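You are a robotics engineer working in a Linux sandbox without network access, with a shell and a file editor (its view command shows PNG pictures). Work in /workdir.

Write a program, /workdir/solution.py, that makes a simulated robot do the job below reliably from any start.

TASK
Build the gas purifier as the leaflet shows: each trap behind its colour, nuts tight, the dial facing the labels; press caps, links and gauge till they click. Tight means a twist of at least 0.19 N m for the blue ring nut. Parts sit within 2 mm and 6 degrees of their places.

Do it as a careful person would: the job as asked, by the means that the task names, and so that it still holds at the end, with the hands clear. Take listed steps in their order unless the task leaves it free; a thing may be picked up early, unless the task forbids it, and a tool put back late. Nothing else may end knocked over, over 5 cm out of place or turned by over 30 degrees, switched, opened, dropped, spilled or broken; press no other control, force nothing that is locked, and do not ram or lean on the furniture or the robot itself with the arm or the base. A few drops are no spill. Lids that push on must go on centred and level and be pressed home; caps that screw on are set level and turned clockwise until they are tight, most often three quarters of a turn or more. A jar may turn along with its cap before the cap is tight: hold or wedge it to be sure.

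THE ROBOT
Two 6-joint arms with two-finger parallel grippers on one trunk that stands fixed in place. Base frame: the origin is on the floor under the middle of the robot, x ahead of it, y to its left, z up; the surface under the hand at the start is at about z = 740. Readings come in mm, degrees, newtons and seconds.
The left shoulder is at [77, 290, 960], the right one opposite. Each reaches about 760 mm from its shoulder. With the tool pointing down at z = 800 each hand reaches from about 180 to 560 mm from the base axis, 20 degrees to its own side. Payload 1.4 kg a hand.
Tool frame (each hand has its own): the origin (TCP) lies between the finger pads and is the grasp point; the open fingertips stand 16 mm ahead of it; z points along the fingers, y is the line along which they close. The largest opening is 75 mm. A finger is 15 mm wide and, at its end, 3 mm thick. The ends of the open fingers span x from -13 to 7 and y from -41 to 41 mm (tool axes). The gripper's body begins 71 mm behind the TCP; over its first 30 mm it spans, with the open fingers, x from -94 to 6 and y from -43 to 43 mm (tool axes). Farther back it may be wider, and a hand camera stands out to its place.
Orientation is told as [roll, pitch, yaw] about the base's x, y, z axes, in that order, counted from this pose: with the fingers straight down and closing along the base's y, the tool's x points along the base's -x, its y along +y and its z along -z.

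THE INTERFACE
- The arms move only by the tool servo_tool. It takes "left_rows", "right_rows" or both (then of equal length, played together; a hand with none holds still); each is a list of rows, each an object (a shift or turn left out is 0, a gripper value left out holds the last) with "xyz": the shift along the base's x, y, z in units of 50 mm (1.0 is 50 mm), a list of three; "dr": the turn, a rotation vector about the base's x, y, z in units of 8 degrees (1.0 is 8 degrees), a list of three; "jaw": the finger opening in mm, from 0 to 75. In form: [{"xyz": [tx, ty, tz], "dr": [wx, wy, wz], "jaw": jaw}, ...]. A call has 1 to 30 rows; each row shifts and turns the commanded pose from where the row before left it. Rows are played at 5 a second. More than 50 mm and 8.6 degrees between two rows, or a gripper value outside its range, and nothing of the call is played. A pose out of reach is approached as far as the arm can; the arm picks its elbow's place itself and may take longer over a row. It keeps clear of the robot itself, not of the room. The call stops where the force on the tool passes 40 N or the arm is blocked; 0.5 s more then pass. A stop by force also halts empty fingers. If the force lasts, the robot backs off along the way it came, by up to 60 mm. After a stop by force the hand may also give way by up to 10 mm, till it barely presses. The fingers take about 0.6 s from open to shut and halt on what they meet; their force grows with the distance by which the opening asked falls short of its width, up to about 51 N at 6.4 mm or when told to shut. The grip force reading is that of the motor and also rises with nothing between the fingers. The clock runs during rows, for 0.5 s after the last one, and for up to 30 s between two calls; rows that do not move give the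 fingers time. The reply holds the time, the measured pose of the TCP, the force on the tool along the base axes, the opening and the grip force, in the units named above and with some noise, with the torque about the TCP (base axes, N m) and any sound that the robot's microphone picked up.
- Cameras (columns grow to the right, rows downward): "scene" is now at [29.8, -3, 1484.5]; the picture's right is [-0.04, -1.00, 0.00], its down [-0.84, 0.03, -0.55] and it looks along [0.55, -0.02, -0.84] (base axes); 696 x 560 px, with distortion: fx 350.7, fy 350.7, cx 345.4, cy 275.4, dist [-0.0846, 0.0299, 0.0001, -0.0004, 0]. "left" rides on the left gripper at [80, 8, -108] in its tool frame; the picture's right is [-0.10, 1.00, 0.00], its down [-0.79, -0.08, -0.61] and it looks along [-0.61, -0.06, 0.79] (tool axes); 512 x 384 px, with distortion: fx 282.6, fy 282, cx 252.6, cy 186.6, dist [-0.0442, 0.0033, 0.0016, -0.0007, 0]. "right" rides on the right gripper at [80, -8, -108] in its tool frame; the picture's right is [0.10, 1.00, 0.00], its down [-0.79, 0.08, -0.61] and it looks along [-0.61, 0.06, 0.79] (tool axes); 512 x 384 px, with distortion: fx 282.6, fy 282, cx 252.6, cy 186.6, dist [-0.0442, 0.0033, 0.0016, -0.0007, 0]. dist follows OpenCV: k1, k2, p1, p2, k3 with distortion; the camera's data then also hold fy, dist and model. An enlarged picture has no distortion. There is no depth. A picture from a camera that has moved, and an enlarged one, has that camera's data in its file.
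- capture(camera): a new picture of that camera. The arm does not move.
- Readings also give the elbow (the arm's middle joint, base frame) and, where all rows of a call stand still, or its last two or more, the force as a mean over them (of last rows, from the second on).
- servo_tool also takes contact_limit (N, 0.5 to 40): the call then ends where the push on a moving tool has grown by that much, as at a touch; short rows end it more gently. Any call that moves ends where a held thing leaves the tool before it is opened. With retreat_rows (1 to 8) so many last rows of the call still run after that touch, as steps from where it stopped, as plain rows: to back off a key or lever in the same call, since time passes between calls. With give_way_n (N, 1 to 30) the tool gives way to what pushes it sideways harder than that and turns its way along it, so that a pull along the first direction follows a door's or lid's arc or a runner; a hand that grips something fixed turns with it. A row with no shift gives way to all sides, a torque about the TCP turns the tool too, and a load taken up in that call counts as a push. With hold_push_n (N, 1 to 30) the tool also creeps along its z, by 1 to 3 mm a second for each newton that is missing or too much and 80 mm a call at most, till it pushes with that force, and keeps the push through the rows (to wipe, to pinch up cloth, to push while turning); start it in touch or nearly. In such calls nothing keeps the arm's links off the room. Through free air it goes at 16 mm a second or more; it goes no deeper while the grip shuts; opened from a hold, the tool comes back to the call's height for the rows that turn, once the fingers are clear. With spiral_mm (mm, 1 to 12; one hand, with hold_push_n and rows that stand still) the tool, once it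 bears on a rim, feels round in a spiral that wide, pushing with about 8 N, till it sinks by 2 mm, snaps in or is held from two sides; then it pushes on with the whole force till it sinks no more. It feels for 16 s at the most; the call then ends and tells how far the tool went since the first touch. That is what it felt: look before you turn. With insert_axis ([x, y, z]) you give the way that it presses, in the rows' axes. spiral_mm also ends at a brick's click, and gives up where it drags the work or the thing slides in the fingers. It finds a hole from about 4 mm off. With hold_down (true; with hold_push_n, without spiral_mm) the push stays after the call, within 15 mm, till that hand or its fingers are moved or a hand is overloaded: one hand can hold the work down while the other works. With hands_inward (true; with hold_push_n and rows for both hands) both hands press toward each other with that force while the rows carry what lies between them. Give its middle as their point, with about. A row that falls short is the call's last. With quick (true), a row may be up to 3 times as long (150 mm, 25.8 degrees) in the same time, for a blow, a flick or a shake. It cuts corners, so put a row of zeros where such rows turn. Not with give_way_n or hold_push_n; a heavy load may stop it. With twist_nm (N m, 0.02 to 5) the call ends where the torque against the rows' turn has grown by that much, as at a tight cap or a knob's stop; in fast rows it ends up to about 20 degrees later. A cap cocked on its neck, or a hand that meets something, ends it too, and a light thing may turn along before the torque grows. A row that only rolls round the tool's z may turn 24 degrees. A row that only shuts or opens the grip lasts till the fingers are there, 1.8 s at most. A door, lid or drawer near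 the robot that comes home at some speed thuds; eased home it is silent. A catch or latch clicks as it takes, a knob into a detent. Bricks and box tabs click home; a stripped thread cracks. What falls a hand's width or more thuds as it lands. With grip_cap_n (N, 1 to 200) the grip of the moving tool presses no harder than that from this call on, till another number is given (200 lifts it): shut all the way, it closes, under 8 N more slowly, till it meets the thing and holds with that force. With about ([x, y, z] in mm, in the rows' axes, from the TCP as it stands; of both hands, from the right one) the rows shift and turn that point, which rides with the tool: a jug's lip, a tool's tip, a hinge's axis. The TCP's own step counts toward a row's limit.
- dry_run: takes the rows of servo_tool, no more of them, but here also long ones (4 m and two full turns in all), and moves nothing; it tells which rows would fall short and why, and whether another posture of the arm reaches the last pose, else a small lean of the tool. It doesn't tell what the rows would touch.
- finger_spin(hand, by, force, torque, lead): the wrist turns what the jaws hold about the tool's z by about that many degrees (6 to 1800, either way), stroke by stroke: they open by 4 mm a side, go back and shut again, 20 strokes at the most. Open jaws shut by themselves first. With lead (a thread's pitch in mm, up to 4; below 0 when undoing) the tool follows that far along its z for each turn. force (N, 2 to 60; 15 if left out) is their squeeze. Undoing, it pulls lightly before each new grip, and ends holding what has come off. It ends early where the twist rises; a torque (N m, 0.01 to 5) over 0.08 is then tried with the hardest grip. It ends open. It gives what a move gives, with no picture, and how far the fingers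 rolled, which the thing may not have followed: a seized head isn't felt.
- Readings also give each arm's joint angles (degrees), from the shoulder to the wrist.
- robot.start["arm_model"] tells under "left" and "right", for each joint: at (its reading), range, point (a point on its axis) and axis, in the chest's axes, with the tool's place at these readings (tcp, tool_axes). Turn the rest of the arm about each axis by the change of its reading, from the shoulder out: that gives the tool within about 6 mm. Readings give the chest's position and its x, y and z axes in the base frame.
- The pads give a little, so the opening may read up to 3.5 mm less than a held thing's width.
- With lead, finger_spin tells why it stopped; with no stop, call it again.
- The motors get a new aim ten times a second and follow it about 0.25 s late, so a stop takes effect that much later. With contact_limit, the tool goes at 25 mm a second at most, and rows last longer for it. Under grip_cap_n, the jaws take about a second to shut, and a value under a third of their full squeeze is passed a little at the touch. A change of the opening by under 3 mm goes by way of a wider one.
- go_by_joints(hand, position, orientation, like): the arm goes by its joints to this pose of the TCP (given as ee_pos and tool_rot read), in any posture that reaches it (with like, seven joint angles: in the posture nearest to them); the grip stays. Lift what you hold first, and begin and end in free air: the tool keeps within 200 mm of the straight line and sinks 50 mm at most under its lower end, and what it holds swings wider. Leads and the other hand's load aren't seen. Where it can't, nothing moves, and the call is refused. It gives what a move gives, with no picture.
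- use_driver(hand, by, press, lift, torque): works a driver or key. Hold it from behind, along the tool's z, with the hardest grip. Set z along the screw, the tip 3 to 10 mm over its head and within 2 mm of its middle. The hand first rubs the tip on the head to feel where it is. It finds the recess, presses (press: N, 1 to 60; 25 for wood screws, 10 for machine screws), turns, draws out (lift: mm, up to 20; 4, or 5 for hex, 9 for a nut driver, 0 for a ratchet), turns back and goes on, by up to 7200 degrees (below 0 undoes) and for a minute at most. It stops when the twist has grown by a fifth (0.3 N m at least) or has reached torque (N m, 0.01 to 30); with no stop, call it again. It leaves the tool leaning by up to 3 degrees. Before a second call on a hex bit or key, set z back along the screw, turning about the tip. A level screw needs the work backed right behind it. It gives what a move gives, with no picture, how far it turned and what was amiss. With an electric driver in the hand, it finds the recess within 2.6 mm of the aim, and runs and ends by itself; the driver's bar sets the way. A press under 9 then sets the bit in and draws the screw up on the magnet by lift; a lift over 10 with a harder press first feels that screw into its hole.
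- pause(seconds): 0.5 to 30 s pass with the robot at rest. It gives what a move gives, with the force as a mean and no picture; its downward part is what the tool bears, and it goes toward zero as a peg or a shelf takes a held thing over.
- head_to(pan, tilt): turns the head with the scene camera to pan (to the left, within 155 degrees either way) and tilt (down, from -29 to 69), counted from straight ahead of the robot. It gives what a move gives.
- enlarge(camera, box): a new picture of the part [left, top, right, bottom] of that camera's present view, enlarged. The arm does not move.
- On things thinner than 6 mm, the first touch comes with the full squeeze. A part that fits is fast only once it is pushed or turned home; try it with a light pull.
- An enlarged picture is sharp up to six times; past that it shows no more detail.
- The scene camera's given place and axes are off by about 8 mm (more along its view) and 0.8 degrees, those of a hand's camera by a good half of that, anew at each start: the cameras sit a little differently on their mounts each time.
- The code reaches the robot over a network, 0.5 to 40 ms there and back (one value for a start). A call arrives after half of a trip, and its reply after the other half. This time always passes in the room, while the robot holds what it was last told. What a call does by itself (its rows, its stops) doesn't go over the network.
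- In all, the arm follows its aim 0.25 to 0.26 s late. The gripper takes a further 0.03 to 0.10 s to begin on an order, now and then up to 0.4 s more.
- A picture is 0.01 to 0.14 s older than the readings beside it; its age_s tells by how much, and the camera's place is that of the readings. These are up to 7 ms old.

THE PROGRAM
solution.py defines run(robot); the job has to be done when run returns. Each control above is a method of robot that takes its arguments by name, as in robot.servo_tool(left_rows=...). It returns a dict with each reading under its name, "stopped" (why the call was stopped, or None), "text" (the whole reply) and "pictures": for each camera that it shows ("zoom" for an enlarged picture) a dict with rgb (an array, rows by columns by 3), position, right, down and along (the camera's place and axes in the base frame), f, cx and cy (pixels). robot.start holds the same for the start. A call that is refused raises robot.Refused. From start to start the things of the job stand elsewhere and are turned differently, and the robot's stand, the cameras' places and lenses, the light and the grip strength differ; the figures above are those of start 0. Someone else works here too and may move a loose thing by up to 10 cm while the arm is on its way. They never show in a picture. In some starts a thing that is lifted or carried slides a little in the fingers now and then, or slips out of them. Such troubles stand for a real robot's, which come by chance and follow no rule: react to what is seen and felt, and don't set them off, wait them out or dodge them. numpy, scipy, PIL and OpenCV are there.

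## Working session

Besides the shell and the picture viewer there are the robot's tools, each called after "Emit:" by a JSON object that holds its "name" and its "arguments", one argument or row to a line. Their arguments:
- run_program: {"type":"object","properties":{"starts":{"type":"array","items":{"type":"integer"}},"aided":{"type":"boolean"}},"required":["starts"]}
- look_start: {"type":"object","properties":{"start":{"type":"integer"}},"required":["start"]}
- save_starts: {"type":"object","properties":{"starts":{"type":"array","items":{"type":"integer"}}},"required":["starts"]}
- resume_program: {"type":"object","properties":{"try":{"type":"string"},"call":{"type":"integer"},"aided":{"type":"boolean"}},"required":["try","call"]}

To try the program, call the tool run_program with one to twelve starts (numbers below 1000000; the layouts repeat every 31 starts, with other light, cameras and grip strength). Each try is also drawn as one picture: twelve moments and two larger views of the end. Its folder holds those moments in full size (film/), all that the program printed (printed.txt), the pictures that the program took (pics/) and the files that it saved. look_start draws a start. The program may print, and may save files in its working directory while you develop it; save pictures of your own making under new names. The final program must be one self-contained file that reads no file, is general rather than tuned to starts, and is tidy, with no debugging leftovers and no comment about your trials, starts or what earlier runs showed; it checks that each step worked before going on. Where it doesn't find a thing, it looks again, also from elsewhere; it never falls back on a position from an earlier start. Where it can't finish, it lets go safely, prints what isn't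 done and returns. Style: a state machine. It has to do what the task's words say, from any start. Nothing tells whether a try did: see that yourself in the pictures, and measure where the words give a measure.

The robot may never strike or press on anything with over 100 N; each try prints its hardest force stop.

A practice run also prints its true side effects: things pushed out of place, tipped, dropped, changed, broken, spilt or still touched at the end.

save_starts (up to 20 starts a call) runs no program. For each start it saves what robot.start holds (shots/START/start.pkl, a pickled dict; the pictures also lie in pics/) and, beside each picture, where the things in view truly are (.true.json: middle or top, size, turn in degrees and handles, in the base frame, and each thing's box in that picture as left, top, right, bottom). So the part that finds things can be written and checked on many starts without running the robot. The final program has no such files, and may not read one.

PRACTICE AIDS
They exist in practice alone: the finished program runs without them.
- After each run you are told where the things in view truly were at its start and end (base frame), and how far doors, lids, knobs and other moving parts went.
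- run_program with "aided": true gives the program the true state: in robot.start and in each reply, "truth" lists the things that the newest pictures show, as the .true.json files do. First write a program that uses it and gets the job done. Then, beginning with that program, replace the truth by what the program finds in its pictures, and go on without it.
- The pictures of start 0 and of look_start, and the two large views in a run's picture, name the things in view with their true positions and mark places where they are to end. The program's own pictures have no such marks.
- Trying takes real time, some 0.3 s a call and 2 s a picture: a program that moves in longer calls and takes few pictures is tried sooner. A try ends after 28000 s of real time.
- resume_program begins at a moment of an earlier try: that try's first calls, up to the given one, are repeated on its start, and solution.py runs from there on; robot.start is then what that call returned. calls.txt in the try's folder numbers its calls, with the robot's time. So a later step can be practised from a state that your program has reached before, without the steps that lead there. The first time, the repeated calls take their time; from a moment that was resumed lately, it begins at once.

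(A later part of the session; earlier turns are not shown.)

Emit:
{"name": "run_program", "arguments": {
  "starts": [1,2,3,4,5,6,7,8,9,10],
  "aided": true
}}

```text
start 1: the program ran to its end; ended at 9 s after 18 calls; force stops 0; side effects: none; picture: runs/017_start1/film.png
truly, at the start (base frame, mm): purifier plate middle [566.0, 91.0, 763.0], turned -89.0 degrees; seal disc middle [453.0, 481.0, 757.0], turned -90.0 degrees; orange moisture trap middle [533.0, 347.0, 793.0], turned -67.0 degrees; clear guard sleeve middle [354.0, 384.0, 785.0], turned -178.0 degrees; seal disc middle [453.0, 405.0, 757.0], turned -90.0 degrees; green oxygen trap middle [559.0, 560.0, 785.0], turned 175.0 degrees; clear guard sleeve middle [613.0, 405.0, 793.0], turned -90.0 degrees; seal disc middle [453.0, 329.0, 757.0], turned -90.0 degrees; black hydrocarbon trap middle [530.0, 423.0, 793.0], turned -60.0 degrees; clear guard sleeve middle [613.0, 329.0, 793.0], turned -90.0 degrees; blue ring nut middle [457.0, -129.0, 757.0], turned -90.0 degrees; sleeve cap middle [559.0, -283.0, 755.0], turned -67.0 degrees; blue ring nut middle [457.0, -205.0, 757.0], turned -90.0 degrees; sleeve cap middle [439.0, -45.0, 747.0], turned 168.0 degrees; blue ring nut middle [457.0, -281.0, 757.0], turned -90.0 degrees; sleeve cap middle [593.0, -392.0, 747.0], turned 51.0 degrees
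truly, at the end (base frame, mm): purifier plate middle [566.0, 91.0, 763.0], turned -89.0 degrees; seal disc middle [453.0, 481.0, 757.0], turned -90.0 degrees; orange moisture trap middle [533.0, 347.0, 793.0], turned -67.0 degrees; clear guard sleeve middle [354.0, 384.0, 785.0], turned -178.0 degrees; seal disc middle [453.0, 405.0, 757.0], turned -90.0 degrees; green oxygen trap middle [559.0, 560.0, 785.0], turned 175.0 degrees; clear guard sleeve middle [613.0, 405.0, 793.0], turned -90.0 degrees; seal disc middle [453.0, 329.0, 757.0], turned -90.0 degrees; black hydrocarbon trap middle [530.0, 423.0, 793.0], turned -60.0 degrees; clear guard sleeve middle [613.0, 329.0, 793.0], turned -90.0 degrees; blue ring nut middle [457.0, -129.0, 757.0], turned -90.0 degrees; sleeve cap middle [559.0, -283.0, 755.0], turned -67.0 degrees; blue ring nut middle [457.0, -205.0, 757.0], turned -90.0 degrees; sleeve cap middle [439.0, -45.0, 747.0], turned 168.0 degrees; blue ring nut middle [457.0, -281.0, 757.0], turned -90.0 degrees; sleeve cap middle [593.0, -392.0, 747.0], turned 51.0 degrees

start 2: the program ran to its end; ended at 9 s after 18 calls; force stops 0; side effects: none; picture: runs/017_start2/film.png
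truly, at the start (base frame, mm): purifier plate middle [451.0, 69.0, 763.0], turned -177.0 degrees; seal disc middle [403.0, 431.0, 757.0], turned -90.0 degrees; orange moisture trap middle [483.0, 279.0, 793.0], turned -90.0 degrees; clear guard sleeve middle [279.0, 359.0, 759.0], turned -96.0 degrees; seal disc middle [403.0, 355.0, 757.0], turned -90.0 degrees; green oxygen trap middle [483.0, 431.0, 793.0], turned -90.0 degrees; clear guard sleeve middle [563.0, 355.0, 793.0], turned -90.0 degrees; seal disc middle [403.0, 279.0, 757.0], turned -90.0 degrees; black hydrocarbon trap middle [478.0, 341.0, 793.0], turned 151.0 degrees; clear guard sleeve middle [306.0, 203.0, 785.0], turned 150.0 degrees; blue ring nut middle [409.0, -152.0, 757.0], turned -50.0 degrees; sleeve cap middle [512.0, -96.0, 747.0], turned -59.0 degrees; blue ring nut middle [407.0, -255.0, 757.0], turned -90.0 degrees; sleeve cap middle [670.0, -297.0, 747.0], turned -60.0 degrees; blue ring nut middle [407.0, -331.0, 757.0], turned -90.0 degrees; sleeve cap middle [571.0, -385.0, 751.0], turned -101.0 degrees
truly, at the end (base frame, mm): purifier plate middle [451.0, 69.0, 763.0], turned -177.0 degrees; seal disc middle [403.0, 431.0, 757.0], turned -90.0 degrees; orange moisture trap middle [483.0, 279.0, 793.0], turned -90.0 degrees; clear guard sleeve middle [279.0, 359.0, 759.0], turned -96.0 degrees; seal disc middle [403.0, 355.0, 757.0], turned -90.0 degrees; green oxygen trap middle [483.0, 431.0, 793.0], turned -90.0 degrees; clear guard sleeve middle [563.0, 355.0, 793.0], turned -90.0 degrees; seal disc middle [403.0, 279.0, 757.0], turned -90.0 degrees; black hydrocarbon trap middle [478.0, 341.0, 793.0], turned 151.0 degrees; clear guard sleeve middle [306.0, 203.0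, 785.0], turned 150.0 degrees; blue ring nut middle [409.0, -152.0, 757.0], turned -50.0 degrees; sleeve cap middle [512.0, -96.0, 747.0], turned -59.0 degrees; blue ring nut middle [407.0, -255.0, 757.0], turned -90.0 degrees; sleeve cap middle [670.0, -297.0, 747.0], turned -60.0 degrees; blue ring nut middle [407.0, -331.0, 757.0], turned -90.0 degrees; sleeve cap middle [571.0, -385.0, 751.0], turned -101.0 degrees

start 3: the program ran to its end; ended at 9 s after 18 calls; force stops 0; side effects: none; picture: runs/017_start3/film.png
truly, at the start (base frame, mm): purifier plate middle [553.0, 71.0, 763.0], turned 3.0 degrees; seal disc middle [453.0, 481.0, 757.0], turned -90.0 degrees; orange moisture trap middle [533.0, 329.0, 793.0], turned -90.0 degrees; clear guard sleeve middle [525.0, 255.0, 785.0], turned -173.0 degrees; seal disc middle [453.0, 405.0, 757.0], turned -90.0 degrees; green oxygen trap middle [533.0, 481.0, 793.0], turned -90.0 degrees; clear guard sleeve middle [362.0, 373.0, 785.0], turned -158.0 degrees; seal disc middle [453.0, 329.0, 757.0], turned -90.0 degrees; black hydrocarbon trap middle [529.0, 387.0, 793.0], turned 127.0 degrees; clear guard sleeve middle [465.0, 261.0, 785.0], turned -88.0 degrees; blue ring nut middle [457.0, -129.0, 757.0], turned -90.0 degrees; sleeve cap middle [343.0, 71.0, 747.0], turned 105.0 degrees; blue ring nut middle [457.0, -205.0, 757.0], turned -90.0 degrees; sleeve cap middle [701.0, -294.0, 747.0], turned -36.0 degrees; blue ring nut middle [457.0, -281.0, 757.0], turned -90.0 degrees; sleeve cap middle [533.0, -58.0, 747.0], turned -45.0 degrees
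truly, at the end (base frame, mm): purifier plate middle [553.0, 71.0, 763.0], turned 3.0 degrees; seal disc middle [453.0, 481.0, 757.0], turned -90.0 degrees; orange moisture trap middle [533.0, 329.0, 793.0], turned -90.0 degrees; clear guard sleeve middle [525.0, 255.0, 785.0], turned -173.0 degrees; seal disc middle [453.0, 405.0, 757.0], turned -90.0 degrees; green oxygen trap middle [533.0, 481.0, 793.0], turned -90.0 degrees; clear guard sleeve middle [362.0, 373.0, 785.0], turned -158.0 degrees; seal disc middle [453.0, 329.0, 757.0], turned -90.0 degrees; black hydrocarbon trap middle [529.0, 387.0, 793.0], turned 127.0 degrees; clear guard sleeve middle [465.0, 261.0, 785.0], turned -88.0 degrees; blue ring nut middle [457.0, -129.0, 757.0], turned -90.0 degrees; sleeve cap middle [343.0, 71.0, 747.0], turned 105.0 degrees; blue ring nut middle [457.0, -205.0, 757.0], turned -90.0 degrees; sleeve cap middle [701.0, -294.0, 747.0], turned -36.0 degrees; blue ring nut middle [457.0, -281.0, 757.0], turned -90.0 degrees; sleeve cap middle [533.0, -58.0, 747.0], turned -45.0 degrees

start 4: the program ran to its end; ended at 9 s after 18 calls; force stops 0; side effects: none; picture: runs/017_start4/film.png
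truly, at the start (base frame, mm): purifier plate middle [513.0, -7.0, 763.0], turned -85.0 degrees; seal disc middle [403.0, 381.0, 757.0], turned -90.0 degrees; orange moisture trap middle [483.0, 229.0, 793.0], turned -90.0 degrees; clear guard sleeve middle [336.0, 469.0, 785.0], turned -113.0 degrees; seal disc middle [403.0, 305.0, 757.0], turned -90.0 degrees; green oxygen trap middle [492.0, 372.0, 793.0], turned 105.0 degrees; clear guard sleeve middle [563.0, 305.0, 793.0], turned -90.0 degrees; seal disc middle [403.0, 229.0, 757.0], turned -90.0 degrees; black hydrocarbon trap middle [483.0, 305.0, 793.0], turned -90.0 degrees; clear guard sleeve middle [373.0, 140.0, 785.0], turned 18.0 degrees; blue ring nut middle [407.0, -229.0, 757.0], turned -90.0 degrees; sleeve cap middle [349.0, -139.0, 747.0], turned 153.0 degrees; blue ring nut middle [407.0, -305.0, 757.0], turned -90.0 degrees; sleeve cap middle [332.0, -332.0, 751.0], turned -98.0 degrees; blue ring nut middle [407.0, -381.0, 757.0], turned -90.0 degrees; sleeve cap middle [664.0, -300.0, 747.0], turned 140.0 degrees
truly, at the end (base frame, mm): purifier plate middle [513.0, -7.0, 763.0], turned -85.0 degrees; seal disc middle [403.0, 381.0, 757.0], turned -90.0 degrees; orange moisture trap middle [483.0, 229.0, 793.0], turned -90.0 degrees; clear guard sleeve middle [336.0, 469.0, 785.0], turned -113.0 degrees; seal disc middle [403.0, 305.0, 757.0], turned -90.0 degrees; green oxygen trap middle [492.0, 372.0, 793.0], turned 105.0 degrees; clear guard sleeve middle [563.0, 305.0, 793.0], turned -90.0 degrees; seal disc middle [403.0, 229.0, 757.0], turned -90.0 degrees; black hydrocarbon trap middle [483.0, 305.0, 793.0], turned -90.0 degrees; clear guard sleeve middle [373.0, 140.0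, 785.0], turned 18.0 degrees; blue ring nut middle [407.0, -229.0, 757.0], turned -90.0 degrees; sleeve cap middle [349.0, -139.0, 747.0], turned 153.0 degrees; blue ring nut middle [407.0, -305.0, 757.0], turned -90.0 degrees; sleeve cap middle [332.0, -332.0, 751.0], turned -98.0 degrees; blue ring nut middle [407.0, -381.0, 757.0], turned -90.0 degrees; sleeve cap middle [664.0, -300.0, 747.0], turned 140.0 degrees

start 5: the program ran to its end; ended at 9 s after 18 calls; force stops 0; side effects: none; picture: runs/017_start5/film.png
truly, at the start (base frame, mm): purifier plate middle [467.0, 28.0, 763.0], turned -42.0 degrees; seal disc middle [453.0, 431.0, 757.0], turned -90.0 degrees; orange moisture trap middle [518.0, 299.0, 793.0], turned 53.0 degrees; clear guard sleeve middle [397.0, 504.0, 785.0], turned 34.0 degrees; seal disc middle [453.0, 355.0, 757.0], turned -90.0 degrees; green oxygen trap middle [514.0, 502.0, 785.0], turned -61.0 degrees; clear guard sleeve middle [353.0, 377.0, 785.0], turned -31.0 degrees; seal disc middle [453.0, 279.0, 757.0], turned -90.0 degrees; black hydrocarbon trap middle [515.0, 388.0, 793.0], turned 8.0 degrees; clear guard sleeve middle [613.0, 279.0, 793.0], turned -90.0 degrees; blue ring nut middle [457.0, -179.0, 757.0], turned -90.0 degrees; sleeve cap middle [553.0, -172.0, 755.0], turned 98.0 degrees; blue ring nut middle [457.0, -255.0, 757.0], turned -90.0 degrees; sleeve cap middle [385.0, -363.0, 751.0], turned 43.0 degrees; blue ring nut middle [457.0, -331.0, 757.0], turned -90.0 degrees; sleeve cap middle [358.0, -266.0, 747.0], turned 136.0 degrees
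truly, at the end (base frame, mm): purifier plate middle [467.0, 28.0, 763.0], turned -42.0 degrees; seal disc middle [453.0, 431.0, 757.0], turned -90.0 degrees; orange moisture trap middle [518.0, 299.0, 793.0], turned 53.0 degrees; clear guard sleeve middle [397.0, 504.0, 785.0], turned 34.0 degrees; seal disc middle [453.0, 355.0, 757.0], turned -90.0 degrees; green oxygen trap middle [514.0, 502.0, 785.0], turned -61.0 degrees; clear guard sleeve middle [353.0, 377.0, 785.0], turned -31.0 degrees; seal disc middle [453.0, 279.0, 757.0], turned -90.0 degrees; black hydrocarbon trap middle [515.0, 388.0, 793.0], turned 8.0 degrees; clear guard sleeve middle [613.0, 279.0, 793.0], turned -90.0 degrees; blue ring nut middle [457.0, -179.0, 757.0], turned -90.0 degrees; sleeve cap middle [553.0, -172.0, 755.0], turned 98.0 degrees; blue ring nut middle [457.0, -255.0, 757.0], turned -90.0 degrees; sleeve cap middle [385.0, -363.0, 751.0], turned 43.0 degrees; blue ring nut middle [457.0, -331.0, 757.0], turned -90.0 degrees; sleeve cap middle [358.0, -266.0, 747.0], turned 136.0 degrees

start 6: the program ran to its end; ended at 9 s after 18 calls; force stops 0; side effects: none; picture: runs/017_start6/film.png
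truly, at the start (base frame, mm): purifier plate middle [510.0, 100.0, 763.0], turned -90.0 degrees; seal disc middle [403.0, 481.0, 757.0], turned -90.0 degrees; orange moisture trap middle [483.0, 329.0, 793.0], turned -90.0 degrees; clear guard sleeve middle [318.0, 519.0, 785.0], turned 130.0 degrees; seal disc middle [403.0, 405.0, 757.0], turned -90.0 degrees; green oxygen trap middle [455.0, 586.0, 756.0], turned 21.0 degrees; clear guard sleeve middle [389.0, 563.0, 785.0], turned -163.0 degrees; seal disc middle [403.0, 329.0, 757.0], turned -90.0 degrees; black hydrocarbon trap middle [483.0, 405.0, 793.0], turned -90.0 degrees; clear guard sleeve middle [371.0, 215.0, 785.0], turned 54.0 degrees; blue ring nut middle [407.0, -129.0, 757.0], turned -90.0 degrees; sleeve cap middle [313.0, 91.0, 747.0], turned -1.0 degrees; blue ring nut middle [407.0, -205.0, 757.0], turned -90.0 degrees; sleeve cap middle [643.0, -212.0, 747.0], turned 179.0 degrees; blue ring nut middle [407.0, -281.0, 757.0], turned -90.0 degrees; sleeve cap middle [446.0, -355.0, 747.0], turned 155.0 degrees
truly, at the end (base frame, mm): purifier plate middle [510.0, 100.0, 763.0], turned -90.0 degrees; seal disc middle [403.0, 481.0, 757.0], turned -90.0 degrees; orange moisture trap middle [483.0, 329.0, 793.0], turned -90.0 degrees; clear guard sleeve middle [318.0, 519.0, 785.0], turned 130.0 degrees; seal disc middle [403.0, 405.0, 757.0], turned -90.0 degrees; green oxygen trap middle [455.0, 586.0, 756.0], turned 21.0 degrees; clear guard sleeve middle [389.0, 563.0, 785.0], turned -163.0 degrees; seal disc middle [403.0, 329.0, 757.0], turned -90.0 degrees; black hydrocarbon trap middle [483.0, 405.0, 793.0], turned -90.0 degrees; clear guard sleeve middle [371.0, 215.0, 785.0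], turned 54.0 degrees; blue ring nut middle [407.0, -129.0, 757.0], turned -90.0 degrees; sleeve cap middle [313.0, 91.0, 747.0], turned -1.0 degrees; blue ring nut middle [407.0, -205.0, 757.0], turned -90.0 degrees; sleeve cap middle [643.0, -212.0, 747.0], turned 179.0 degrees; blue ring nut middle [407.0, -281.0, 757.0], turned -90.0 degrees; sleeve cap middle [446.0, -355.0, 747.0], turned 155.0 degrees

start 7: the program ran to its end; ended at 8 s after 18 calls; force stops 0; side effects: none; picture: runs/017_start7/film.png
truly, at the start (base frame, mm): purifier plate middle [386.0, 15.0, 763.0], turned 16.0 degrees; seal disc middle [353.0, 431.0, 757.0], turned -90.0 degrees; orange moisture trap middle [496.0, 161.0, 785.0], turned -179.0 degrees; clear guard sleeve middle [235.0, 357.0, 759.0], turned 94.0 degrees; seal disc middle [353.0, 355.0, 757.0], turned -90.0 degrees; green oxygen trap middle [433.0, 431.0, 793.0], turned -90.0 degrees; clear guard sleeve middle [441.0, 494.0, 785.0], turned 106.0 degrees; seal disc middle [353.0, 279.0, 757.0], turned -90.0 degrees; black hydrocarbon trap middle [416.0, 355.0, 793.0], turned -14.0 degrees; clear guard sleeve middle [295.0, 194.0, 785.0], turned -48.0 degrees; blue ring nut middle [357.0, -179.0, 757.0], turned -90.0 degrees; sleeve cap middle [478.0, -406.0, 747.0], turned 138.0 degrees; blue ring nut middle [357.0, -255.0, 757.0], turned -90.0 degrees; sleeve cap middle [479.0, -260.0, 755.0], turned -23.0 degrees; blue ring nut middle [357.0, -331.0, 757.0], turned -90.0 degrees; sleeve cap middle [596.0, -405.0, 747.0], turned -118.0 degrees
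truly, at the end (base frame, mm): purifier plate middle [386.0, 15.0, 763.0], turned 16.0 degrees; seal disc middle [353.0, 431.0, 757.0], turned -90.0 degrees; orange moisture trap middle [496.0, 161.0, 785.0], turned -179.0 degrees; clear guard sleeve middle [235.0, 357.0, 759.0], turned 94.0 degrees; seal disc middle [353.0, 355.0, 757.0], turned -90.0 degrees; green oxygen trap middle [433.0, 431.0, 793.0], turned -90.0 degrees; clear guard sleeve middle [441.0, 494.0, 785.0], turned 106.0 degrees; seal disc middle [353.0, 279.0, 757.0], turned -90.0 degrees; black hydrocarbon trap middle [416.0, 355.0, 793.0], turned -14.0 degrees; clear guard sleeve middle [295.0, 194.0, 785.0], turned -48.0 degrees; blue ring nut middle [357.0, -179.0, 757.0], turned -90.0 degrees; sleeve cap middle [478.0, -406.0, 747.0], turned 138.0 degrees; blue ring nut middle [357.0, -255.0, 757.0], turned -90.0 degrees; sleeve cap middle [479.0, -260.0, 755.0], turned -23.0 degrees; blue ring nut middle [357.0, -331.0, 757.0], turned -90.0 degrees; sleeve cap middle [596.0, -405.0, 747.0], turned -118.0 degrees

start 8: the program ran to its end; ended at 9 s after 18 calls; force stops 0; side effects: none; picture: runs/017_start8/film.png
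truly, at the start (base frame, mm): purifier plate middle [541.0, 41.0, 763.0], turned -90.0 degrees; seal disc middle [453.0, 431.0, 757.0], turned -90.0 degrees; orange moisture trap middle [533.0, 279.0, 793.0], turned -90.0 degrees; clear guard sleeve middle [373.0, 493.0, 785.0], turned -167.0 degrees; seal disc middle [453.0, 355.0, 757.0], turned -90.0 degrees; green oxygen trap middle [519.0, 436.0, 793.0], turned -180.0 degrees; clear guard sleeve middle [613.0, 355.0, 793.0], turned -90.0 degrees; seal disc middle [453.0, 279.0, 757.0], turned -90.0 degrees; black hydrocarbon trap middle [533.0, 363.0, 793.0], turned -27.0 degrees; clear guard sleeve middle [412.0, -31.0, 785.0], turned -165.0 degrees; blue ring nut middle [457.0, -179.0, 757.0], turned -90.0 degrees; sleeve cap middle [400.0, 81.0, 747.0], turned -132.0 degrees; blue ring nut middle [457.0, -255.0, 757.0], turned -90.0 degrees; sleeve cap middle [572.0, -201.0, 755.0], turned -42.0 degrees; blue ring nut middle [457.0, -331.0, 757.0], turned -90.0 degrees; sleeve cap middle [663.0, -144.0, 751.0], turned -159.0 degrees
truly, at the end (base frame, mm): purifier plate middle [541.0, 41.0, 763.0], turned -90.0 degrees; seal disc middle [453.0, 431.0, 757.0], turned -90.0 degrees; orange moisture trap middle [533.0, 279.0, 793.0], turned -90.0 degrees; clear guard sleeve middle [373.0, 493.0, 785.0], turned -167.0 degrees; seal disc middle [453.0, 355.0, 757.0], turned -90.0 degrees; green oxygen trap middle [519.0, 436.0, 793.0], turned -180.0 degrees; clear guard sleeve middle [613.0, 355.0, 793.0], turned -90.0 degrees; seal disc middle [453.0, 279.0, 757.0], turned -90.0 degrees; black hydrocarbon trap middle [533.0, 363.0, 793.0], turned -27.0 degrees; clear guard sleeve middle [412.0, -31.0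, 785.0], turned -165.0 degrees; blue ring nut middle [457.0, -179.0, 757.0], turned -90.0 degrees; sleeve cap middle [400.0, 81.0, 747.0], turned -132.0 degrees; blue ring nut middle [457.0, -255.0, 757.0], turned -90.0 degrees; sleeve cap middle [572.0, -201.0, 755.0], turned -42.0 degrees; blue ring nut middle [457.0, -331.0, 757.0], turned -90.0 degrees; sleeve cap middle [663.0, -144.0, 751.0], turned -159.0 degrees

start 9: the program ran to its end; ended at 9 s after 18 calls; force stops 0; side effects: none; picture: runs/017_start9/film.png
truly, at the start (base frame, mm): purifier plate middle [413.0, 55.0, 763.0], turned -176.0 degrees; seal disc middle [403.0, 431.0, 757.0], turned -90.0 degrees; orange moisture trap middle [483.0, 279.0, 793.0], turned -90.0 degrees; clear guard sleeve middle [352.0, 511.0, 785.0], turned -5.0 degrees; seal disc middle [403.0, 355.0, 757.0], turned -90.0 degrees; green oxygen trap middle [464.0, 456.0, 793.0], turned -141.0 degrees; clear guard sleeve middle [609.0, 157.0, 785.0], turned 85.0 degrees; seal disc middle [403.0, 279.0, 757.0], turned -90.0 degrees; black hydrocarbon trap middle [483.0, 355.0, 793.0], turned -90.0 degrees; clear guard sleeve middle [318.0, 221.0, 785.0], turned -161.0 degrees; blue ring nut middle [407.0, -179.0, 757.0], turned -90.0 degrees; sleeve cap middle [645.0, -274.0, 747.0], turned 135.0 degrees; blue ring nut middle [407.0, -255.0, 757.0], turned -90.0 degrees; sleeve cap middle [299.0, -208.0, 747.0], turned -115.0 degrees; blue ring nut middle [407.0, -331.0, 757.0], turned -90.0 degrees; sleeve cap middle [530.0, -404.0, 747.0], turned -38.0 degrees
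truly, at the end (base frame, mm): purifier plate middle [413.0, 55.0, 763.0], turned -176.0 degrees; seal disc middle [403.0, 431.0, 757.0], turned -90.0 degrees; orange moisture trap middle [483.0, 279.0, 793.0], turned -90.0 degrees; clear guard sleeve middle [352.0, 511.0, 785.0], turned -5.0 degrees; seal disc middle [403.0, 355.0, 757.0], turned -90.0 degrees; green oxygen trap middle [464.0, 456.0, 793.0], turned -141.0 degrees; clear guard sleeve middle [609.0, 157.0, 785.0], turned 85.0 degrees; seal disc middle [403.0, 279.0, 757.0], turned -90.0 degrees; black hydrocarbon trap middle [483.0, 355.0, 793.0], turned -90.0 degrees; clear guard sleeve middle [318.0, 221.0, 785.0], turned -161.0 degrees; blue ring nut middle [407.0, -179.0, 757.0], turned -90.0 degrees; sleeve cap middle [645.0, -274.0, 747.0], turned 135.0 degrees; blue ring nut middle [407.0, -255.0, 757.0], turned -90.0 degrees; sleeve cap middle [299.0, -208.0, 747.0], turned -115.0 degrees; blue ring nut middle [407.0, -331.0, 757.0], turned -90.0 degrees; sleeve cap middle [530.0, -404.0, 747.0], turned -38.0 degrees

start 10: the program ran to its end; ended at 9 s after 18 calls; force stops 0; side effects: none; picture: runs/017_start10/film.png
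truly, at the start (base frame, mm): purifier plate middle [490.0, -59.0, 763.0], turned 90.0 degrees; seal disc middle [403.0, 331.0, 757.0], turned -90.0 degrees; orange moisture trap middle [483.0, 179.0, 793.0], turned -90.0 degrees; clear guard sleeve middle [341.0, 412.0, 785.0], turned 12.0 degrees; seal disc middle [403.0, 255.0, 757.0], turned -90.0 degrees; green oxygen trap middle [484.0, 409.0, 785.0], turned -118.0 degrees; clear guard sleeve middle [563.0, 255.0, 793.0], turned -90.0 degrees; seal disc middle [403.0, 179.0, 757.0], turned -90.0 degrees; black hydrocarbon trap middle [483.0, 255.0, 793.0], turned -90.0 degrees; clear guard sleeve middle [621.0, -27.0, 785.0], turned -157.0 degrees; blue ring nut middle [387.0, -281.0, 757.0], turned -99.0 degrees; sleeve cap middle [355.0, 22.0, 747.0], turned -79.0 degrees; blue ring nut middle [407.0, -355.0, 757.0], turned -90.0 degrees; sleeve cap middle [318.0, -108.0, 747.0], turned 141.0 degrees; blue ring nut middle [407.0, -431.0, 757.0], turned -90.0 degrees; sleeve cap middle [605.0, -196.0, 747.0], turned 140.0 degrees
truly, at the end (base frame, mm): purifier plate middle [490.0, -59.0, 763.0], turned 90.0 degrees; seal disc middle [403.0, 331.0, 757.0], turned -90.0 degrees; orange moisture trap middle [483.0, 179.0, 793.0], turned -90.0 degrees; clear guard sleeve middle [341.0, 412.0, 785.0], turned 12.0 degrees; seal disc middle [403.0, 255.0, 757.0], turned -90.0 degrees; green oxygen trap middle [484.0, 409.0, 785.0], turned -118.0 degrees; clear guard sleeve middle [563.0, 255.0, 793.0], turned -90.0 degrees; seal disc middle [403.0, 179.0, 757.0], turned -90.0 degrees; black hydrocarbon trap middle [483.0, 255.0, 793.0], turned -90.0 degrees; clear guard sleeve middle [621.0, -27.0,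 785.0], turned -157.0 degrees; blue ring nut middle [387.0, -281.0, 757.0], turned -99.0 degrees; sleeve cap middle [355.0, 22.0, 747.0], turned -79.0 degrees; blue ring nut middle [407.0, -355.0, 757.0], turned -90.0 degrees; sleeve cap middle [318.0, -108.0, 747.0], turned 141.0 degrees; blue ring nut middle [407.0, -431.0, 757.0], turned -90.0 degrees; sleeve cap middle [605.0, -196.0, 747.0], turned 140.0 degrees
```

Emit:
{"name": "run_program", "arguments": {
  "starts": [11,12,13,14,15,16,17,18,19,20],
  "aided": true
}}

```text
start 11: the program ran to its end; ended at 9 s after 18 calls; force stops 0; side effects: none; picture: runs/018_start11/film.png
truly, at the start (base frame, mm): purifier plate middle [408.0, -36.0, 763.0], turned 165.0 degrees; seal disc middle [403.0, 331.0, 757.0], turned -90.0 degrees; orange moisture trap middle [483.0, 179.0, 793.0], turned -90.0 degrees; clear guard sleeve middle [294.0, 305.0, 785.0], turned 27.0 degrees; seal disc middle [403.0, 255.0, 757.0], turned -90.0 degrees; green oxygen trap middle [483.0, 331.0, 793.0], turned -90.0 degrees; clear guard sleeve middle [563.0, 255.0, 793.0], turned -90.0 degrees; seal disc middle [403.0, 179.0, 757.0], turned -90.0 degrees; black hydrocarbon trap middle [486.0, 276.0, 793.0], turned -18.0 degrees; clear guard sleeve middle [290.0, 182.0, 759.0], turned -87.0 degrees; blue ring nut middle [407.0, -279.0, 757.0], turned -90.0 degrees; sleeve cap middle [641.0, -319.0, 747.0], turned 74.0 degrees; blue ring nut middle [407.0, -355.0, 757.0], turned -90.0 degrees; sleeve cap middle [310.0, -294.0, 747.0], turned 5.0 degrees; blue ring nut middle [408.0, -450.0, 757.0], turned -105.0 degrees; sleeve cap middle [572.0, -521.0, 747.0], turned -63.0 degrees
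truly, at the end (base frame, mm): purifier plate middle [408.0, -36.0, 763.0], turned 165.0 degrees; seal disc middle [403.0, 331.0, 757.0], turned -90.0 degrees; orange moisture trap middle [483.0, 179.0, 793.0], turned -90.0 degrees; clear guard sleeve middle [294.0, 305.0, 785.0], turned 27.0 degrees; seal disc middle [403.0, 255.0, 757.0], turned -90.0 degrees; green oxygen trap middle [483.0, 331.0, 793.0], turned -90.0 degrees; clear guard sleeve middle [563.0, 255.0, 793.0], turned -90.0 degrees; seal disc middle [403.0, 179.0, 757.0], turned -90.0 degrees; black hydrocarbon trap middle [486.0, 276.0, 793.0], turned -18.0 degrees; clear guard sleeve middle [290.0, 182.0, 759.0], turned -87.0 degrees; blue ring nut middle [407.0, -279.0, 757.0], turned -90.0 degrees; sleeve cap middle [641.0, -319.0, 747.0], turned 74.0 degrees; blue ring nut middle [407.0, -355.0, 757.0], turned -90.0 degrees; sleeve cap middle [310.0, -294.0, 747.0], turned 5.0 degrees; blue ring nut middle [408.0, -450.0, 757.0], turned -105.0 degrees; sleeve cap middle [572.0, -521.0, 747.0], turned -63.0 degrees

start 12: the program ran to its end; ended at 9 s after 18 calls; force stops 0; side effects: none; picture: runs/018_start12/film.png
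truly, at the start (base frame, mm): purifier plate middle [510.0, 50.0, 763.0], turned -90.0 degrees; seal disc middle [403.0, 431.0, 757.0], turned -90.0 degrees; orange moisture trap middle [483.0, 279.0, 793.0], turned -90.0 degrees; clear guard sleeve middle [420.0, 522.0, 785.0], turned 32.0 degrees; seal disc middle [403.0, 355.0, 757.0], turned -90.0 degrees; green oxygen trap middle [483.0, 431.0, 793.0], turned -90.0 degrees; clear guard sleeve middle [625.0, 157.0, 785.0], turned -39.0 degrees; seal disc middle [403.0, 279.0, 757.0], turned -90.0 degrees; black hydrocarbon trap middle [463.0, 347.0, 793.0], turned -17.0 degrees; clear guard sleeve middle [631.0, -23.0, 785.0], turned 120.0 degrees; blue ring nut middle [407.0, -179.0, 757.0], turned -90.0 degrees; sleeve cap middle [335.0, -254.0, 751.0], turned -83.0 degrees; blue ring nut middle [407.0, -255.0, 757.0], turned -90.0 degrees; sleeve cap middle [333.0, -354.0, 751.0], turned -123.0 degrees; blue ring nut middle [407.0, -331.0, 757.0], turned -90.0 degrees; sleeve cap middle [477.0, -366.0, 754.0], turned 53.0 degrees
truly, at the end (base frame, mm): purifier plate middle [510.0, 50.0, 763.0], turned -90.0 degrees; seal disc middle [403.0, 431.0, 757.0], turned -90.0 degrees; orange moisture trap middle [483.0, 279.0, 793.0], turned -90.0 degrees; clear guard sleeve middle [420.0, 522.0, 785.0], turned 32.0 degrees; seal disc middle [403.0, 355.0, 757.0], turned -90.0 degrees; green oxygen trap middle [483.0, 431.0, 793.0], turned -90.0 degrees; clear guard sleeve middle [625.0, 157.0, 785.0], turned -39.0 degrees; seal disc middle [403.0, 279.0, 757.0], turned -90.0 degrees; black hydrocarbon trap middle [463.0, 347.0, 793.0], turned -17.0 degrees; clear guard sleeve middle [631.0, -23.0, 785.0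], turned 120.0 degrees; blue ring nut middle [407.0, -179.0, 757.0], turned -90.0 degrees; sleeve cap middle [335.0, -254.0, 751.0], turned -83.0 degrees; blue ring nut middle [407.0, -255.0, 757.0], turned -90.0 degrees; sleeve cap middle [333.0, -354.0, 751.0], turned -123.0 degrees; blue ring nut middle [407.0, -331.0, 757.0], turned -90.0 degrees; sleeve cap middle [477.0, -366.0, 754.0], turned 53.0 degrees

start 13: the program ran to its end; ended at 9 s after 18 calls; force stops 0; side effects: none; picture: runs/018_start13/film.png
truly, at the start (base frame, mm): purifier plate middle [560.0, -100.0, 763.0], turned -90.0 degrees; seal disc middle [453.0, 281.0, 757.0], turned -90.0 degrees; orange moisture trap middle [517.0, 139.0, 793.0], turned 80.0 degrees; clear guard sleeve middle [453.0, 361.0, 785.0], turned -58.0 degrees; seal disc middle [453.0, 205.0, 757.0], turned -90.0 degrees; green oxygen trap middle [530.0, 315.0, 793.0], turned 3.0 degrees; clear guard sleeve middle [613.0, 205.0, 793.0], turned -90.0 degrees; seal disc middle [453.0, 129.0, 757.0], turned -90.0 degrees; black hydrocarbon trap middle [526.0, 227.0, 793.0], turned -2.0 degrees; clear guard sleeve middle [393.0, 5.0, 785.0], turned 65.0 degrees; blue ring nut middle [431.0, -262.0, 753.0], turned 56.0 degrees; sleeve cap middle [635.0, -476.0, 751.0], turned -84.0 degrees; blue ring nut middle [436.0, -400.0, 757.0], turned -96.0 degrees; sleeve cap middle [551.0, -433.0, 755.0], turned -9.0 degrees; blue ring nut middle [427.0, -476.0, 757.0], turned -96.0 degrees; sleeve cap middle [516.0, -310.0, 755.0], turned -176.0 degrees
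truly, at the end (base frame, mm): purifier plate middle [560.0, -100.0, 763.0], turned -90.0 degrees; seal disc middle [453.0, 281.0, 757.0], turned -90.0 degrees; orange moisture trap middle [517.0, 139.0, 793.0], turned 80.0 degrees; clear guard sleeve middle [453.0, 361.0, 785.0], turned -58.0 degrees; seal disc middle [453.0, 205.0, 757.0], turned -90.0 degrees; green oxygen trap middle [530.0, 315.0, 793.0], turned 3.0 degrees; clear guard sleeve middle [613.0, 205.0, 793.0], turned -90.0 degrees; seal disc middle [453.0, 129.0, 757.0], turned -90.0 degrees; black hydrocarbon trap middle [526.0, 227.0, 793.0], turned -2.0 degrees; clear guard sleeve middle [393.0, 5.0, 785.0], turned 65.0 degrees; blue ring nut middle [431.0, -262.0, 753.0], turned 56.0 degrees; sleeve cap middle [635.0, -476.0, 751.0], turned -84.0 degrees; blue ring nut middle [436.0, -400.0, 757.0], turned -96.0 degrees; sleeve cap middle [551.0, -433.0, 755.0], turned -9.0 degrees; blue ring nut middle [427.0, -476.0, 757.0], turned -96.0 degrees; sleeve cap middle [516.0, -310.0, 755.0], turned -176.0 degrees

start 14: the program ran to its end; ended at 9 s after 18 calls; force stops 0; side effects: none; picture: runs/018_start14/film.png
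truly, at the start (base frame, mm): purifier plate middle [510.0, 50.0, 763.0], turned -90.0 degrees; seal disc middle [403.0, 431.0, 757.0], turned -90.0 degrees; orange moisture trap middle [483.0, 279.0, 793.0], turned -90.0 degrees; clear guard sleeve middle [336.0, 511.0, 785.0], turned -118.0 degrees; seal disc middle [403.0, 355.0, 757.0], turned -90.0 degrees; green oxygen trap middle [483.0, 431.0, 793.0], turned -90.0 degrees; clear guard sleeve middle [312.0, 121.0, 785.0], turned -101.0 degrees; seal disc middle [403.0, 279.0, 757.0], turned -90.0 degrees; black hydrocarbon trap middle [493.0, 335.0, 793.0], turned -2.0 degrees; clear guard sleeve middle [639.0, 99.0, 785.0], turned -162.0 degrees; blue ring nut middle [431.0, -166.0, 757.0], turned -91.0 degrees; sleeve cap middle [482.0, -406.0, 747.0], turned -119.0 degrees; blue ring nut middle [430.0, -242.0, 757.0], turned -91.0 degrees; sleeve cap middle [301.0, -116.0, 747.0], turned -74.0 degrees; blue ring nut middle [428.0, -318.0, 757.0], turned -91.0 degrees; sleeve cap middle [299.0, -272.0, 747.0], turned 98.0 degrees
truly, at the end (base frame, mm): purifier plate middle [510.0, 50.0, 763.0], turned -90.0 degrees; seal disc middle [403.0, 431.0, 757.0], turned -90.0 degrees; orange moisture trap middle [483.0, 279.0, 793.0], turned -90.0 degrees; clear guard sleeve middle [336.0, 511.0, 785.0], turned -118.0 degrees; seal disc middle [403.0, 355.0, 757.0], turned -90.0 degrees; green oxygen trap middle [483.0, 431.0, 793.0], turned -90.0 degrees; clear guard sleeve middle [312.0, 121.0, 785.0], turned -101.0 degrees; seal disc middle [403.0, 279.0, 757.0], turned -90.0 degrees; black hydrocarbon trap middle [493.0, 335.0, 793.0], turned -2.0 degrees; clear guard sleeve middle [639.0, 99.0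, 785.0], turned -162.0 degrees; blue ring nut middle [431.0, -166.0, 757.0], turned -91.0 degrees; sleeve cap middle [482.0, -406.0, 747.0], turned -119.0 degrees; blue ring nut middle [430.0, -242.0, 757.0], turned -91.0 degrees; sleeve cap middle [301.0, -116.0, 747.0], turned -74.0 degrees; blue ring nut middle [428.0, -318.0, 757.0], turned -91.0 degrees; sleeve cap middle [299.0, -272.0, 747.0], turned 98.0 degrees

start 15: the program ran to its end; ended at 9 s after 18 calls; force stops 0; side effects: none; picture: runs/018_start15/film.png
truly, at the start (base frame, mm): purifier plate middle [460.0, 0.0, 763.0], turned -90.0 degrees; seal disc middle [353.0, 381.0, 757.0], turned -90.0 degrees; orange moisture trap middle [360.0, 143.0, 756.0], turned -5.0 degrees; clear guard sleeve middle [255.0, 359.0, 785.0], turned -117.0 degrees; seal disc middle [353.0, 305.0, 757.0], turned -90.0 degrees; green oxygen trap middle [433.0, 381.0, 793.0], turned -90.0 degrees; clear guard sleeve middle [228.0, 228.0, 759.0], turned -100.0 degrees; seal disc middle [353.0, 229.0, 757.0], turned -90.0 degrees; black hydrocarbon trap middle [433.0, 305.0, 793.0], turned -90.0 degrees; clear guard sleeve middle [320.0, 52.0, 785.0], turned 111.0 degrees; blue ring nut middle [333.0, -198.0, 757.0], turned 97.0 degrees; sleeve cap middle [452.0, -303.0, 755.0], turned -74.0 degrees; blue ring nut middle [335.0, -299.0, 757.0], turned -91.0 degrees; sleeve cap middle [543.0, -281.0, 751.0], turned -47.0 degrees; blue ring nut middle [333.0, -375.0, 757.0], turned -91.0 degrees; sleeve cap middle [301.0, -459.0, 747.0], turned 10.0 degrees
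truly, at the end (base frame, mm): purifier plate middle [460.0, 0.0, 763.0], turned -90.0 degrees; seal disc middle [353.0, 381.0, 757.0], turned -90.0 degrees; orange moisture trap middle [360.0, 143.0, 756.0], turned -5.0 degrees; clear guard sleeve middle [255.0, 359.0, 785.0], turned -117.0 degrees; seal disc middle [353.0, 305.0, 757.0], turned -90.0 degrees; green oxygen trap middle [433.0, 381.0, 793.0], turned -90.0 degrees; clear guard sleeve middle [228.0, 228.0, 759.0], turned -100.0 degrees; seal disc middle [353.0, 229.0, 757.0], turned -90.0 degrees; black hydrocarbon trap middle [433.0, 305.0, 793.0], turned -90.0 degrees; clear guard sleeve middle [320.0, 52.0, 785.0], turned 111.0 degrees; blue ring nut middle [333.0, -198.0, 757.0], turned 97.0 degrees; sleeve cap middle [452.0, -303.0, 755.0], turned -74.0 degrees; blue ring nut middle [335.0, -299.0, 757.0], turned -91.0 degrees; sleeve cap middle [543.0, -281.0, 751.0], turned -47.0 degrees; blue ring nut middle [333.0, -375.0, 757.0], turned -91.0 degrees; sleeve cap middle [301.0, -459.0, 747.0], turned 10.0 degrees

start 16: the program ran to its end; ended at 9 s after 18 calls; force stops 0; side effects: none; picture: runs/018_start16/film.png
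truly, at the start (base frame, mm): purifier plate middle [544.0, 30.0, 763.0], turned -87.0 degrees; seal disc middle [453.0, 431.0, 757.0], turned -90.0 degrees; orange moisture trap middle [511.0, 185.0, 772.0], turned 172.0 degrees; clear guard sleeve middle [359.0, 405.0, 785.0], turned 25.0 degrees; seal disc middle [453.0, 355.0, 757.0], turned -90.0 degrees; green oxygen trap middle [533.0, 431.0, 793.0], turned -90.0 degrees; clear guard sleeve middle [351.0, 226.0, 785.0], turned -33.0 degrees; seal disc middle [453.0, 279.0, 757.0], turned -90.0 degrees; black hydrocarbon trap middle [533.0, 355.0, 793.0], turned -90.0 degrees; clear guard sleeve middle [376.0, 152.0, 785.0], turned -129.0 degrees; blue ring nut middle [457.0, -179.0, 757.0], turned -90.0 degrees; sleeve cap middle [407.0, 78.0, 747.0], turned -24.0 degrees; blue ring nut middle [457.0, -255.0, 757.0], turned -90.0 degrees; sleeve cap middle [676.0, -367.0, 747.0], turned -56.0 degrees; blue ring nut middle [457.0, -331.0, 757.0], turned -90.0 degrees; sleeve cap middle [576.0, -417.0, 747.0], turned -65.0 degrees
truly, at the end (base frame, mm): purifier plate middle [544.0, 30.0, 763.0], turned -87.0 degrees; seal disc middle [453.0, 431.0, 757.0], turned -90.0 degrees; orange moisture trap middle [511.0, 185.0, 772.0], turned 172.0 degrees; clear guard sleeve middle [359.0, 405.0, 785.0], turned 25.0 degrees; seal disc middle [453.0, 355.0, 757.0], turned -90.0 degrees; green oxygen trap middle [533.0, 431.0, 793.0], turned -90.0 degrees; clear guard sleeve middle [351.0, 226.0, 785.0], turned -33.0 degrees; seal disc middle [453.0, 279.0, 757.0], turned -90.0 degrees; black hydrocarbon trap middle [533.0, 355.0, 793.0], turned -90.0 degrees; clear guard sleeve middle [376.0, 152.0, 785.0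], turned -129.0 degrees; blue ring nut middle [457.0, -179.0, 757.0], turned -90.0 degrees; sleeve cap middle [407.0, 78.0, 747.0], turned -24.0 degrees; blue ring nut middle [457.0, -255.0, 757.0], turned -90.0 degrees; sleeve cap middle [676.0, -367.0, 747.0], turned -56.0 degrees; blue ring nut middle [457.0, -331.0, 757.0], turned -90.0 degrees; sleeve cap middle [576.0, -417.0, 747.0], turned -65.0 degrees

start 17: the program ran to its end; ended at 9 s after 18 calls; force stops 0; side effects: none; picture: runs/018_start17/film.png
truly, at the start (base frame, mm): purifier plate middle [561.0, -57.0, 763.0], turned -85.0 degrees; seal disc middle [453.0, 331.0, 757.0], turned -90.0 degrees; orange moisture trap middle [538.0, 153.0, 793.0], turned -98.0 degrees; clear guard sleeve middle [353.0, 351.0, 785.0], turned -30.0 degrees; seal disc middle [453.0, 255.0, 757.0], turned -90.0 degrees; green oxygen trap middle [544.0, 318.0, 793.0], turned -1.0 degrees; clear guard sleeve middle [613.0, 255.0, 793.0], turned -90.0 degrees; seal disc middle [453.0, 179.0, 757.0], turned -90.0 degrees; black hydrocarbon trap middle [533.0, 255.0, 793.0], turned -90.0 degrees; clear guard sleeve middle [613.0, 179.0, 793.0], turned -90.0 degrees; blue ring nut middle [457.0, -279.0, 757.0], turned -90.0 degrees; sleeve cap middle [409.0, 37.0, 747.0], turned -175.0 degrees; blue ring nut middle [457.0, -355.0, 757.0], turned -90.0 degrees; sleeve cap middle [712.0, -377.0, 747.0], turned -114.0 degrees; blue ring nut middle [474.0, -442.0, 757.0], turned 105.0 degrees; sleeve cap middle [718.0, -511.0, 747.0], turned 101.0 degrees
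truly, at the end (base frame, mm): purifier plate middle [561.0, -57.0, 763.0], turned -85.0 degrees; seal disc middle [453.0, 331.0, 757.0], turned -90.0 degrees; orange moisture trap middle [538.0, 153.0, 793.0], turned -98.0 degrees; clear guard sleeve middle [353.0, 351.0, 785.0], turned -30.0 degrees; seal disc middle [453.0, 255.0, 757.0], turned -90.0 degrees; green oxygen trap middle [544.0, 318.0, 793.0], turned -1.0 degrees; clear guard sleeve middle [613.0, 255.0, 793.0], turned -90.0 degrees; seal disc middle [453.0, 179.0, 757.0], turned -90.0 degrees; black hydrocarbon trap middle [533.0, 255.0, 793.0], turned -90.0 degrees; clear guard sleeve middle [613.0, 179.0, 793.0], turned -90.0 degrees; blue ring nut middle [457.0, -279.0, 757.0], turned -90.0 degrees; sleeve cap middle [409.0, 37.0, 747.0], turned -175.0 degrees; blue ring nut middle [457.0, -355.0, 757.0], turned -90.0 degrees; sleeve cap middle [712.0, -377.0, 747.0], turned -114.0 degrees; blue ring nut middle [474.0, -442.0, 757.0], turned 105.0 degrees; sleeve cap middle [718.0, -511.0, 747.0], turned 101.0 degrees

start 18: the program ran to its end; ended at 9 s after 18 calls; force stops 0; side effects: none; picture: runs/018_start18/film.png
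truly, at the start (base frame, mm): purifier plate middle [593.0, -9.0, 763.0], turned -87.0 degrees; seal disc middle [503.0, 381.0, 757.0], turned -90.0 degrees; orange moisture trap middle [583.0, 229.0, 793.0], turned -90.0 degrees; clear guard sleeve middle [450.0, 465.0, 785.0], turned -150.0 degrees; seal disc middle [503.0, 305.0, 757.0], turned -90.0 degrees; green oxygen trap middle [566.0, 465.0, 785.0], turned 96.0 degrees; clear guard sleeve middle [417.0, 345.0, 785.0], turned -178.0 degrees; seal disc middle [503.0, 229.0, 757.0], turned -90.0 degrees; black hydrocarbon trap middle [583.0, 305.0, 793.0], turned -90.0 degrees; clear guard sleeve middle [750.0, -37.0, 785.0], turned 159.0 degrees; blue ring nut middle [496.0, -220.0, 757.0], turned -90.0 degrees; sleeve cap middle [566.0, -458.0, 747.0], turned -84.0 degrees; blue ring nut middle [496.0, -296.0, 757.0], turned -90.0 degrees; sleeve cap middle [701.0, -292.0, 752.0], turned -102.0 degrees; blue ring nut middle [495.0, -372.0, 757.0], turned -90.0 degrees; sleeve cap middle [758.0, -459.0, 747.0], turned -13.0 degrees
truly, at the end (base frame, mm): purifier plate middle [593.0, -9.0, 763.0], turned -87.0 degrees; seal disc middle [503.0, 381.0, 757.0], turned -90.0 degrees; orange moisture trap middle [583.0, 229.0, 793.0], turned -90.0 degrees; clear guard sleeve middle [450.0, 465.0, 785.0], turned -150.0 degrees; seal disc middle [503.0, 305.0, 757.0], turned -90.0 degrees; green oxygen trap middle [566.0, 465.0, 785.0], turned 96.0 degrees; clear guard sleeve middle [417.0, 345.0, 785.0], turned -178.0 degrees; seal disc middle [503.0, 229.0, 757.0], turned -90.0 degrees; black hydrocarbon trap middle [583.0, 305.0, 793.0], turned -90.0 degrees; clear guard sleeve middle [750.0, -37.0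, 785.0], turned 159.0 degrees; blue ring nut middle [496.0, -220.0, 757.0], turned -90.0 degrees; sleeve cap middle [566.0, -458.0, 747.0], turned -84.0 degrees; blue ring nut middle [496.0, -296.0, 757.0], turned -90.0 degrees; sleeve cap middle [701.0, -292.0, 752.0], turned -102.0 degrees; blue ring nut middle [495.0, -372.0, 757.0], turned -90.0 degrees; sleeve cap middle [758.0, -459.0, 747.0], turned -13.0 degrees

start 19: the program ran to its end; ended at 9 s after 18 calls; force stops 0; side effects: none; picture: runs/018_start19/film.png
truly, at the start (base frame, mm): purifier plate middle [572.0, -57.0, 763.0], turned -90.0 degrees; seal disc middle [403.0, 331.0, 757.0], turned -90.0 degrees; orange moisture trap middle [483.0, 158.0, 793.0], turned -89.0 degrees; clear guard sleeve middle [563.0, 331.0, 793.0], turned -90.0 degrees; seal disc middle [403.0, 255.0, 757.0], turned -90.0 degrees; green oxygen trap middle [465.0, 316.0, 793.0], turned -25.0 degrees; clear guard sleeve middle [462.0, 413.0, 785.0], turned 8.0 degrees; seal disc middle [403.0, 179.0, 757.0], turned -90.0 degrees; black hydrocarbon trap middle [483.0, 255.0, 793.0], turned -90.0 degrees; clear guard sleeve middle [336.0, 66.0, 785.0], turned -37.0 degrees; blue ring nut middle [404.0, -260.0, 757.0], turned 46.0 degrees; sleeve cap middle [310.0, -130.0, 747.0], turned 1.0 degrees; blue ring nut middle [407.0, -355.0, 757.0], turned -90.0 degrees; sleeve cap middle [300.0, -267.0, 747.0], turned 149.0 degrees; blue ring nut middle [407.0, -431.0, 757.0], turned -90.0 degrees; sleeve cap middle [669.0, -484.0, 747.0], turned -90.0 degrees
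truly, at the end (base frame, mm): purifier plate middle [572.0, -57.0, 763.0], turned -90.0 degrees; seal disc middle [403.0, 331.0, 757.0], turned -90.0 degrees; orange moisture trap middle [483.0, 158.0, 793.0], turned -89.0 degrees; clear guard sleeve middle [563.0, 331.0, 793.0], turned -90.0 degrees; seal disc middle [403.0, 255.0, 757.0], turned -90.0 degrees; green oxygen trap middle [465.0, 316.0, 793.0], turned -25.0 degrees; clear guard sleeve middle [462.0, 413.0, 785.0], turned 8.0 degrees; seal disc middle [403.0, 179.0, 757.0], turned -90.0 degrees; black hydrocarbon trap middle [483.0, 255.0, 793.0], turned -90.0 degrees; clear guard sleeve middle [336.0, 66.0, 785.0], turned -37.0 degrees; blue ring nut middle [404.0, -260.0, 757.0], turned 46.0 degrees; sleeve cap middle [310.0, -130.0, 747.0], turned 1.0 degrees; blue ring nut middle [407.0, -355.0, 757.0], turned -90.0 degrees; sleeve cap middle [300.0, -267.0, 747.0], turned 149.0 degrees; blue ring nut middle [407.0, -431.0, 757.0], turned -90.0 degrees; sleeve cap middle [669.0, -484.0, 747.0], turned -90.0 degrees

start 20: the program ran to its end; ended at 9 s after 18 calls; force stops 0; side effects: none; picture: runs/018_start20/film.png
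truly, at the start (base frame, mm): purifier plate middle [524.0, -59.0, 763.0], turned -88.0 degrees; seal disc middle [403.0, 331.0, 757.0], turned -90.0 degrees; orange moisture trap middle [483.0, 160.0, 793.0], turned -21.0 degrees; clear guard sleeve middle [299.0, 294.0, 785.0], turned -31.0 degrees; seal disc middle [403.0, 255.0, 757.0], turned -90.0 degrees; green oxygen trap middle [483.0, 331.0, 793.0], turned -90.0 degrees; clear guard sleeve middle [311.0, 71.0, 785.0], turned 156.0 degrees; seal disc middle [403.0, 179.0, 757.0], turned -90.0 degrees; black hydrocarbon trap middle [483.0, 255.0, 793.0], turned -90.0 degrees; clear guard sleeve middle [402.0, -67.0, 785.0], turned -50.0 degrees; blue ring nut middle [407.0, -279.0, 757.0], turned -90.0 degrees; sleeve cap middle [446.0, -529.0, 747.0], turned -49.0 degrees; blue ring nut middle [407.0, -355.0, 757.0], turned -90.0 degrees; sleeve cap middle [483.0, -457.0, 755.0], turned -79.0 degrees; blue ring nut middle [407.0, -431.0, 757.0], turned -90.0 degrees; sleeve cap middle [570.0, -276.0, 757.0], turned 13.0 degrees
truly, at the end (base frame, mm): purifier plate middle [524.0, -59.0, 763.0], turned -88.0 degrees; seal disc middle [403.0, 331.0, 757.0], turned -90.0 degrees; orange moisture trap middle [483.0, 160.0, 793.0], turned -21.0 degrees; clear guard sleeve middle [299.0, 294.0, 785.0], turned -31.0 degrees; seal disc middle [403.0, 255.0, 757.0], turned -90.0 degrees; green oxygen trap middle [483.0, 331.0, 793.0], turned -90.0 degrees; clear guard sleeve middle [311.0, 71.0, 785.0], turned 156.0 degrees; seal disc middle [403.0, 179.0, 757.0], turned -90.0 degrees; black hydrocarbon trap middle [483.0, 255.0, 793.0], turned -90.0 degrees; clear guard sleeve middle [402.0, -67.0,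 785.0], turned -50.0 degrees; blue ring nut middle [407.0, -279.0, 757.0], turned -90.0 degrees; sleeve cap middle [446.0, -529.0, 747.0], turned -49.0 degrees; blue ring nut middle [407.0, -355.0, 757.0], turned -90.0 degrees; sleeve cap middle [483.0, -457.0, 755.0], turned -79.0 degrees; blue ring nut middle [407.0, -431.0, 757.0], turned -90.0 degrees; sleeve cap middle [570.0, -276.0, 757.0], turned 13.0 degrees
```

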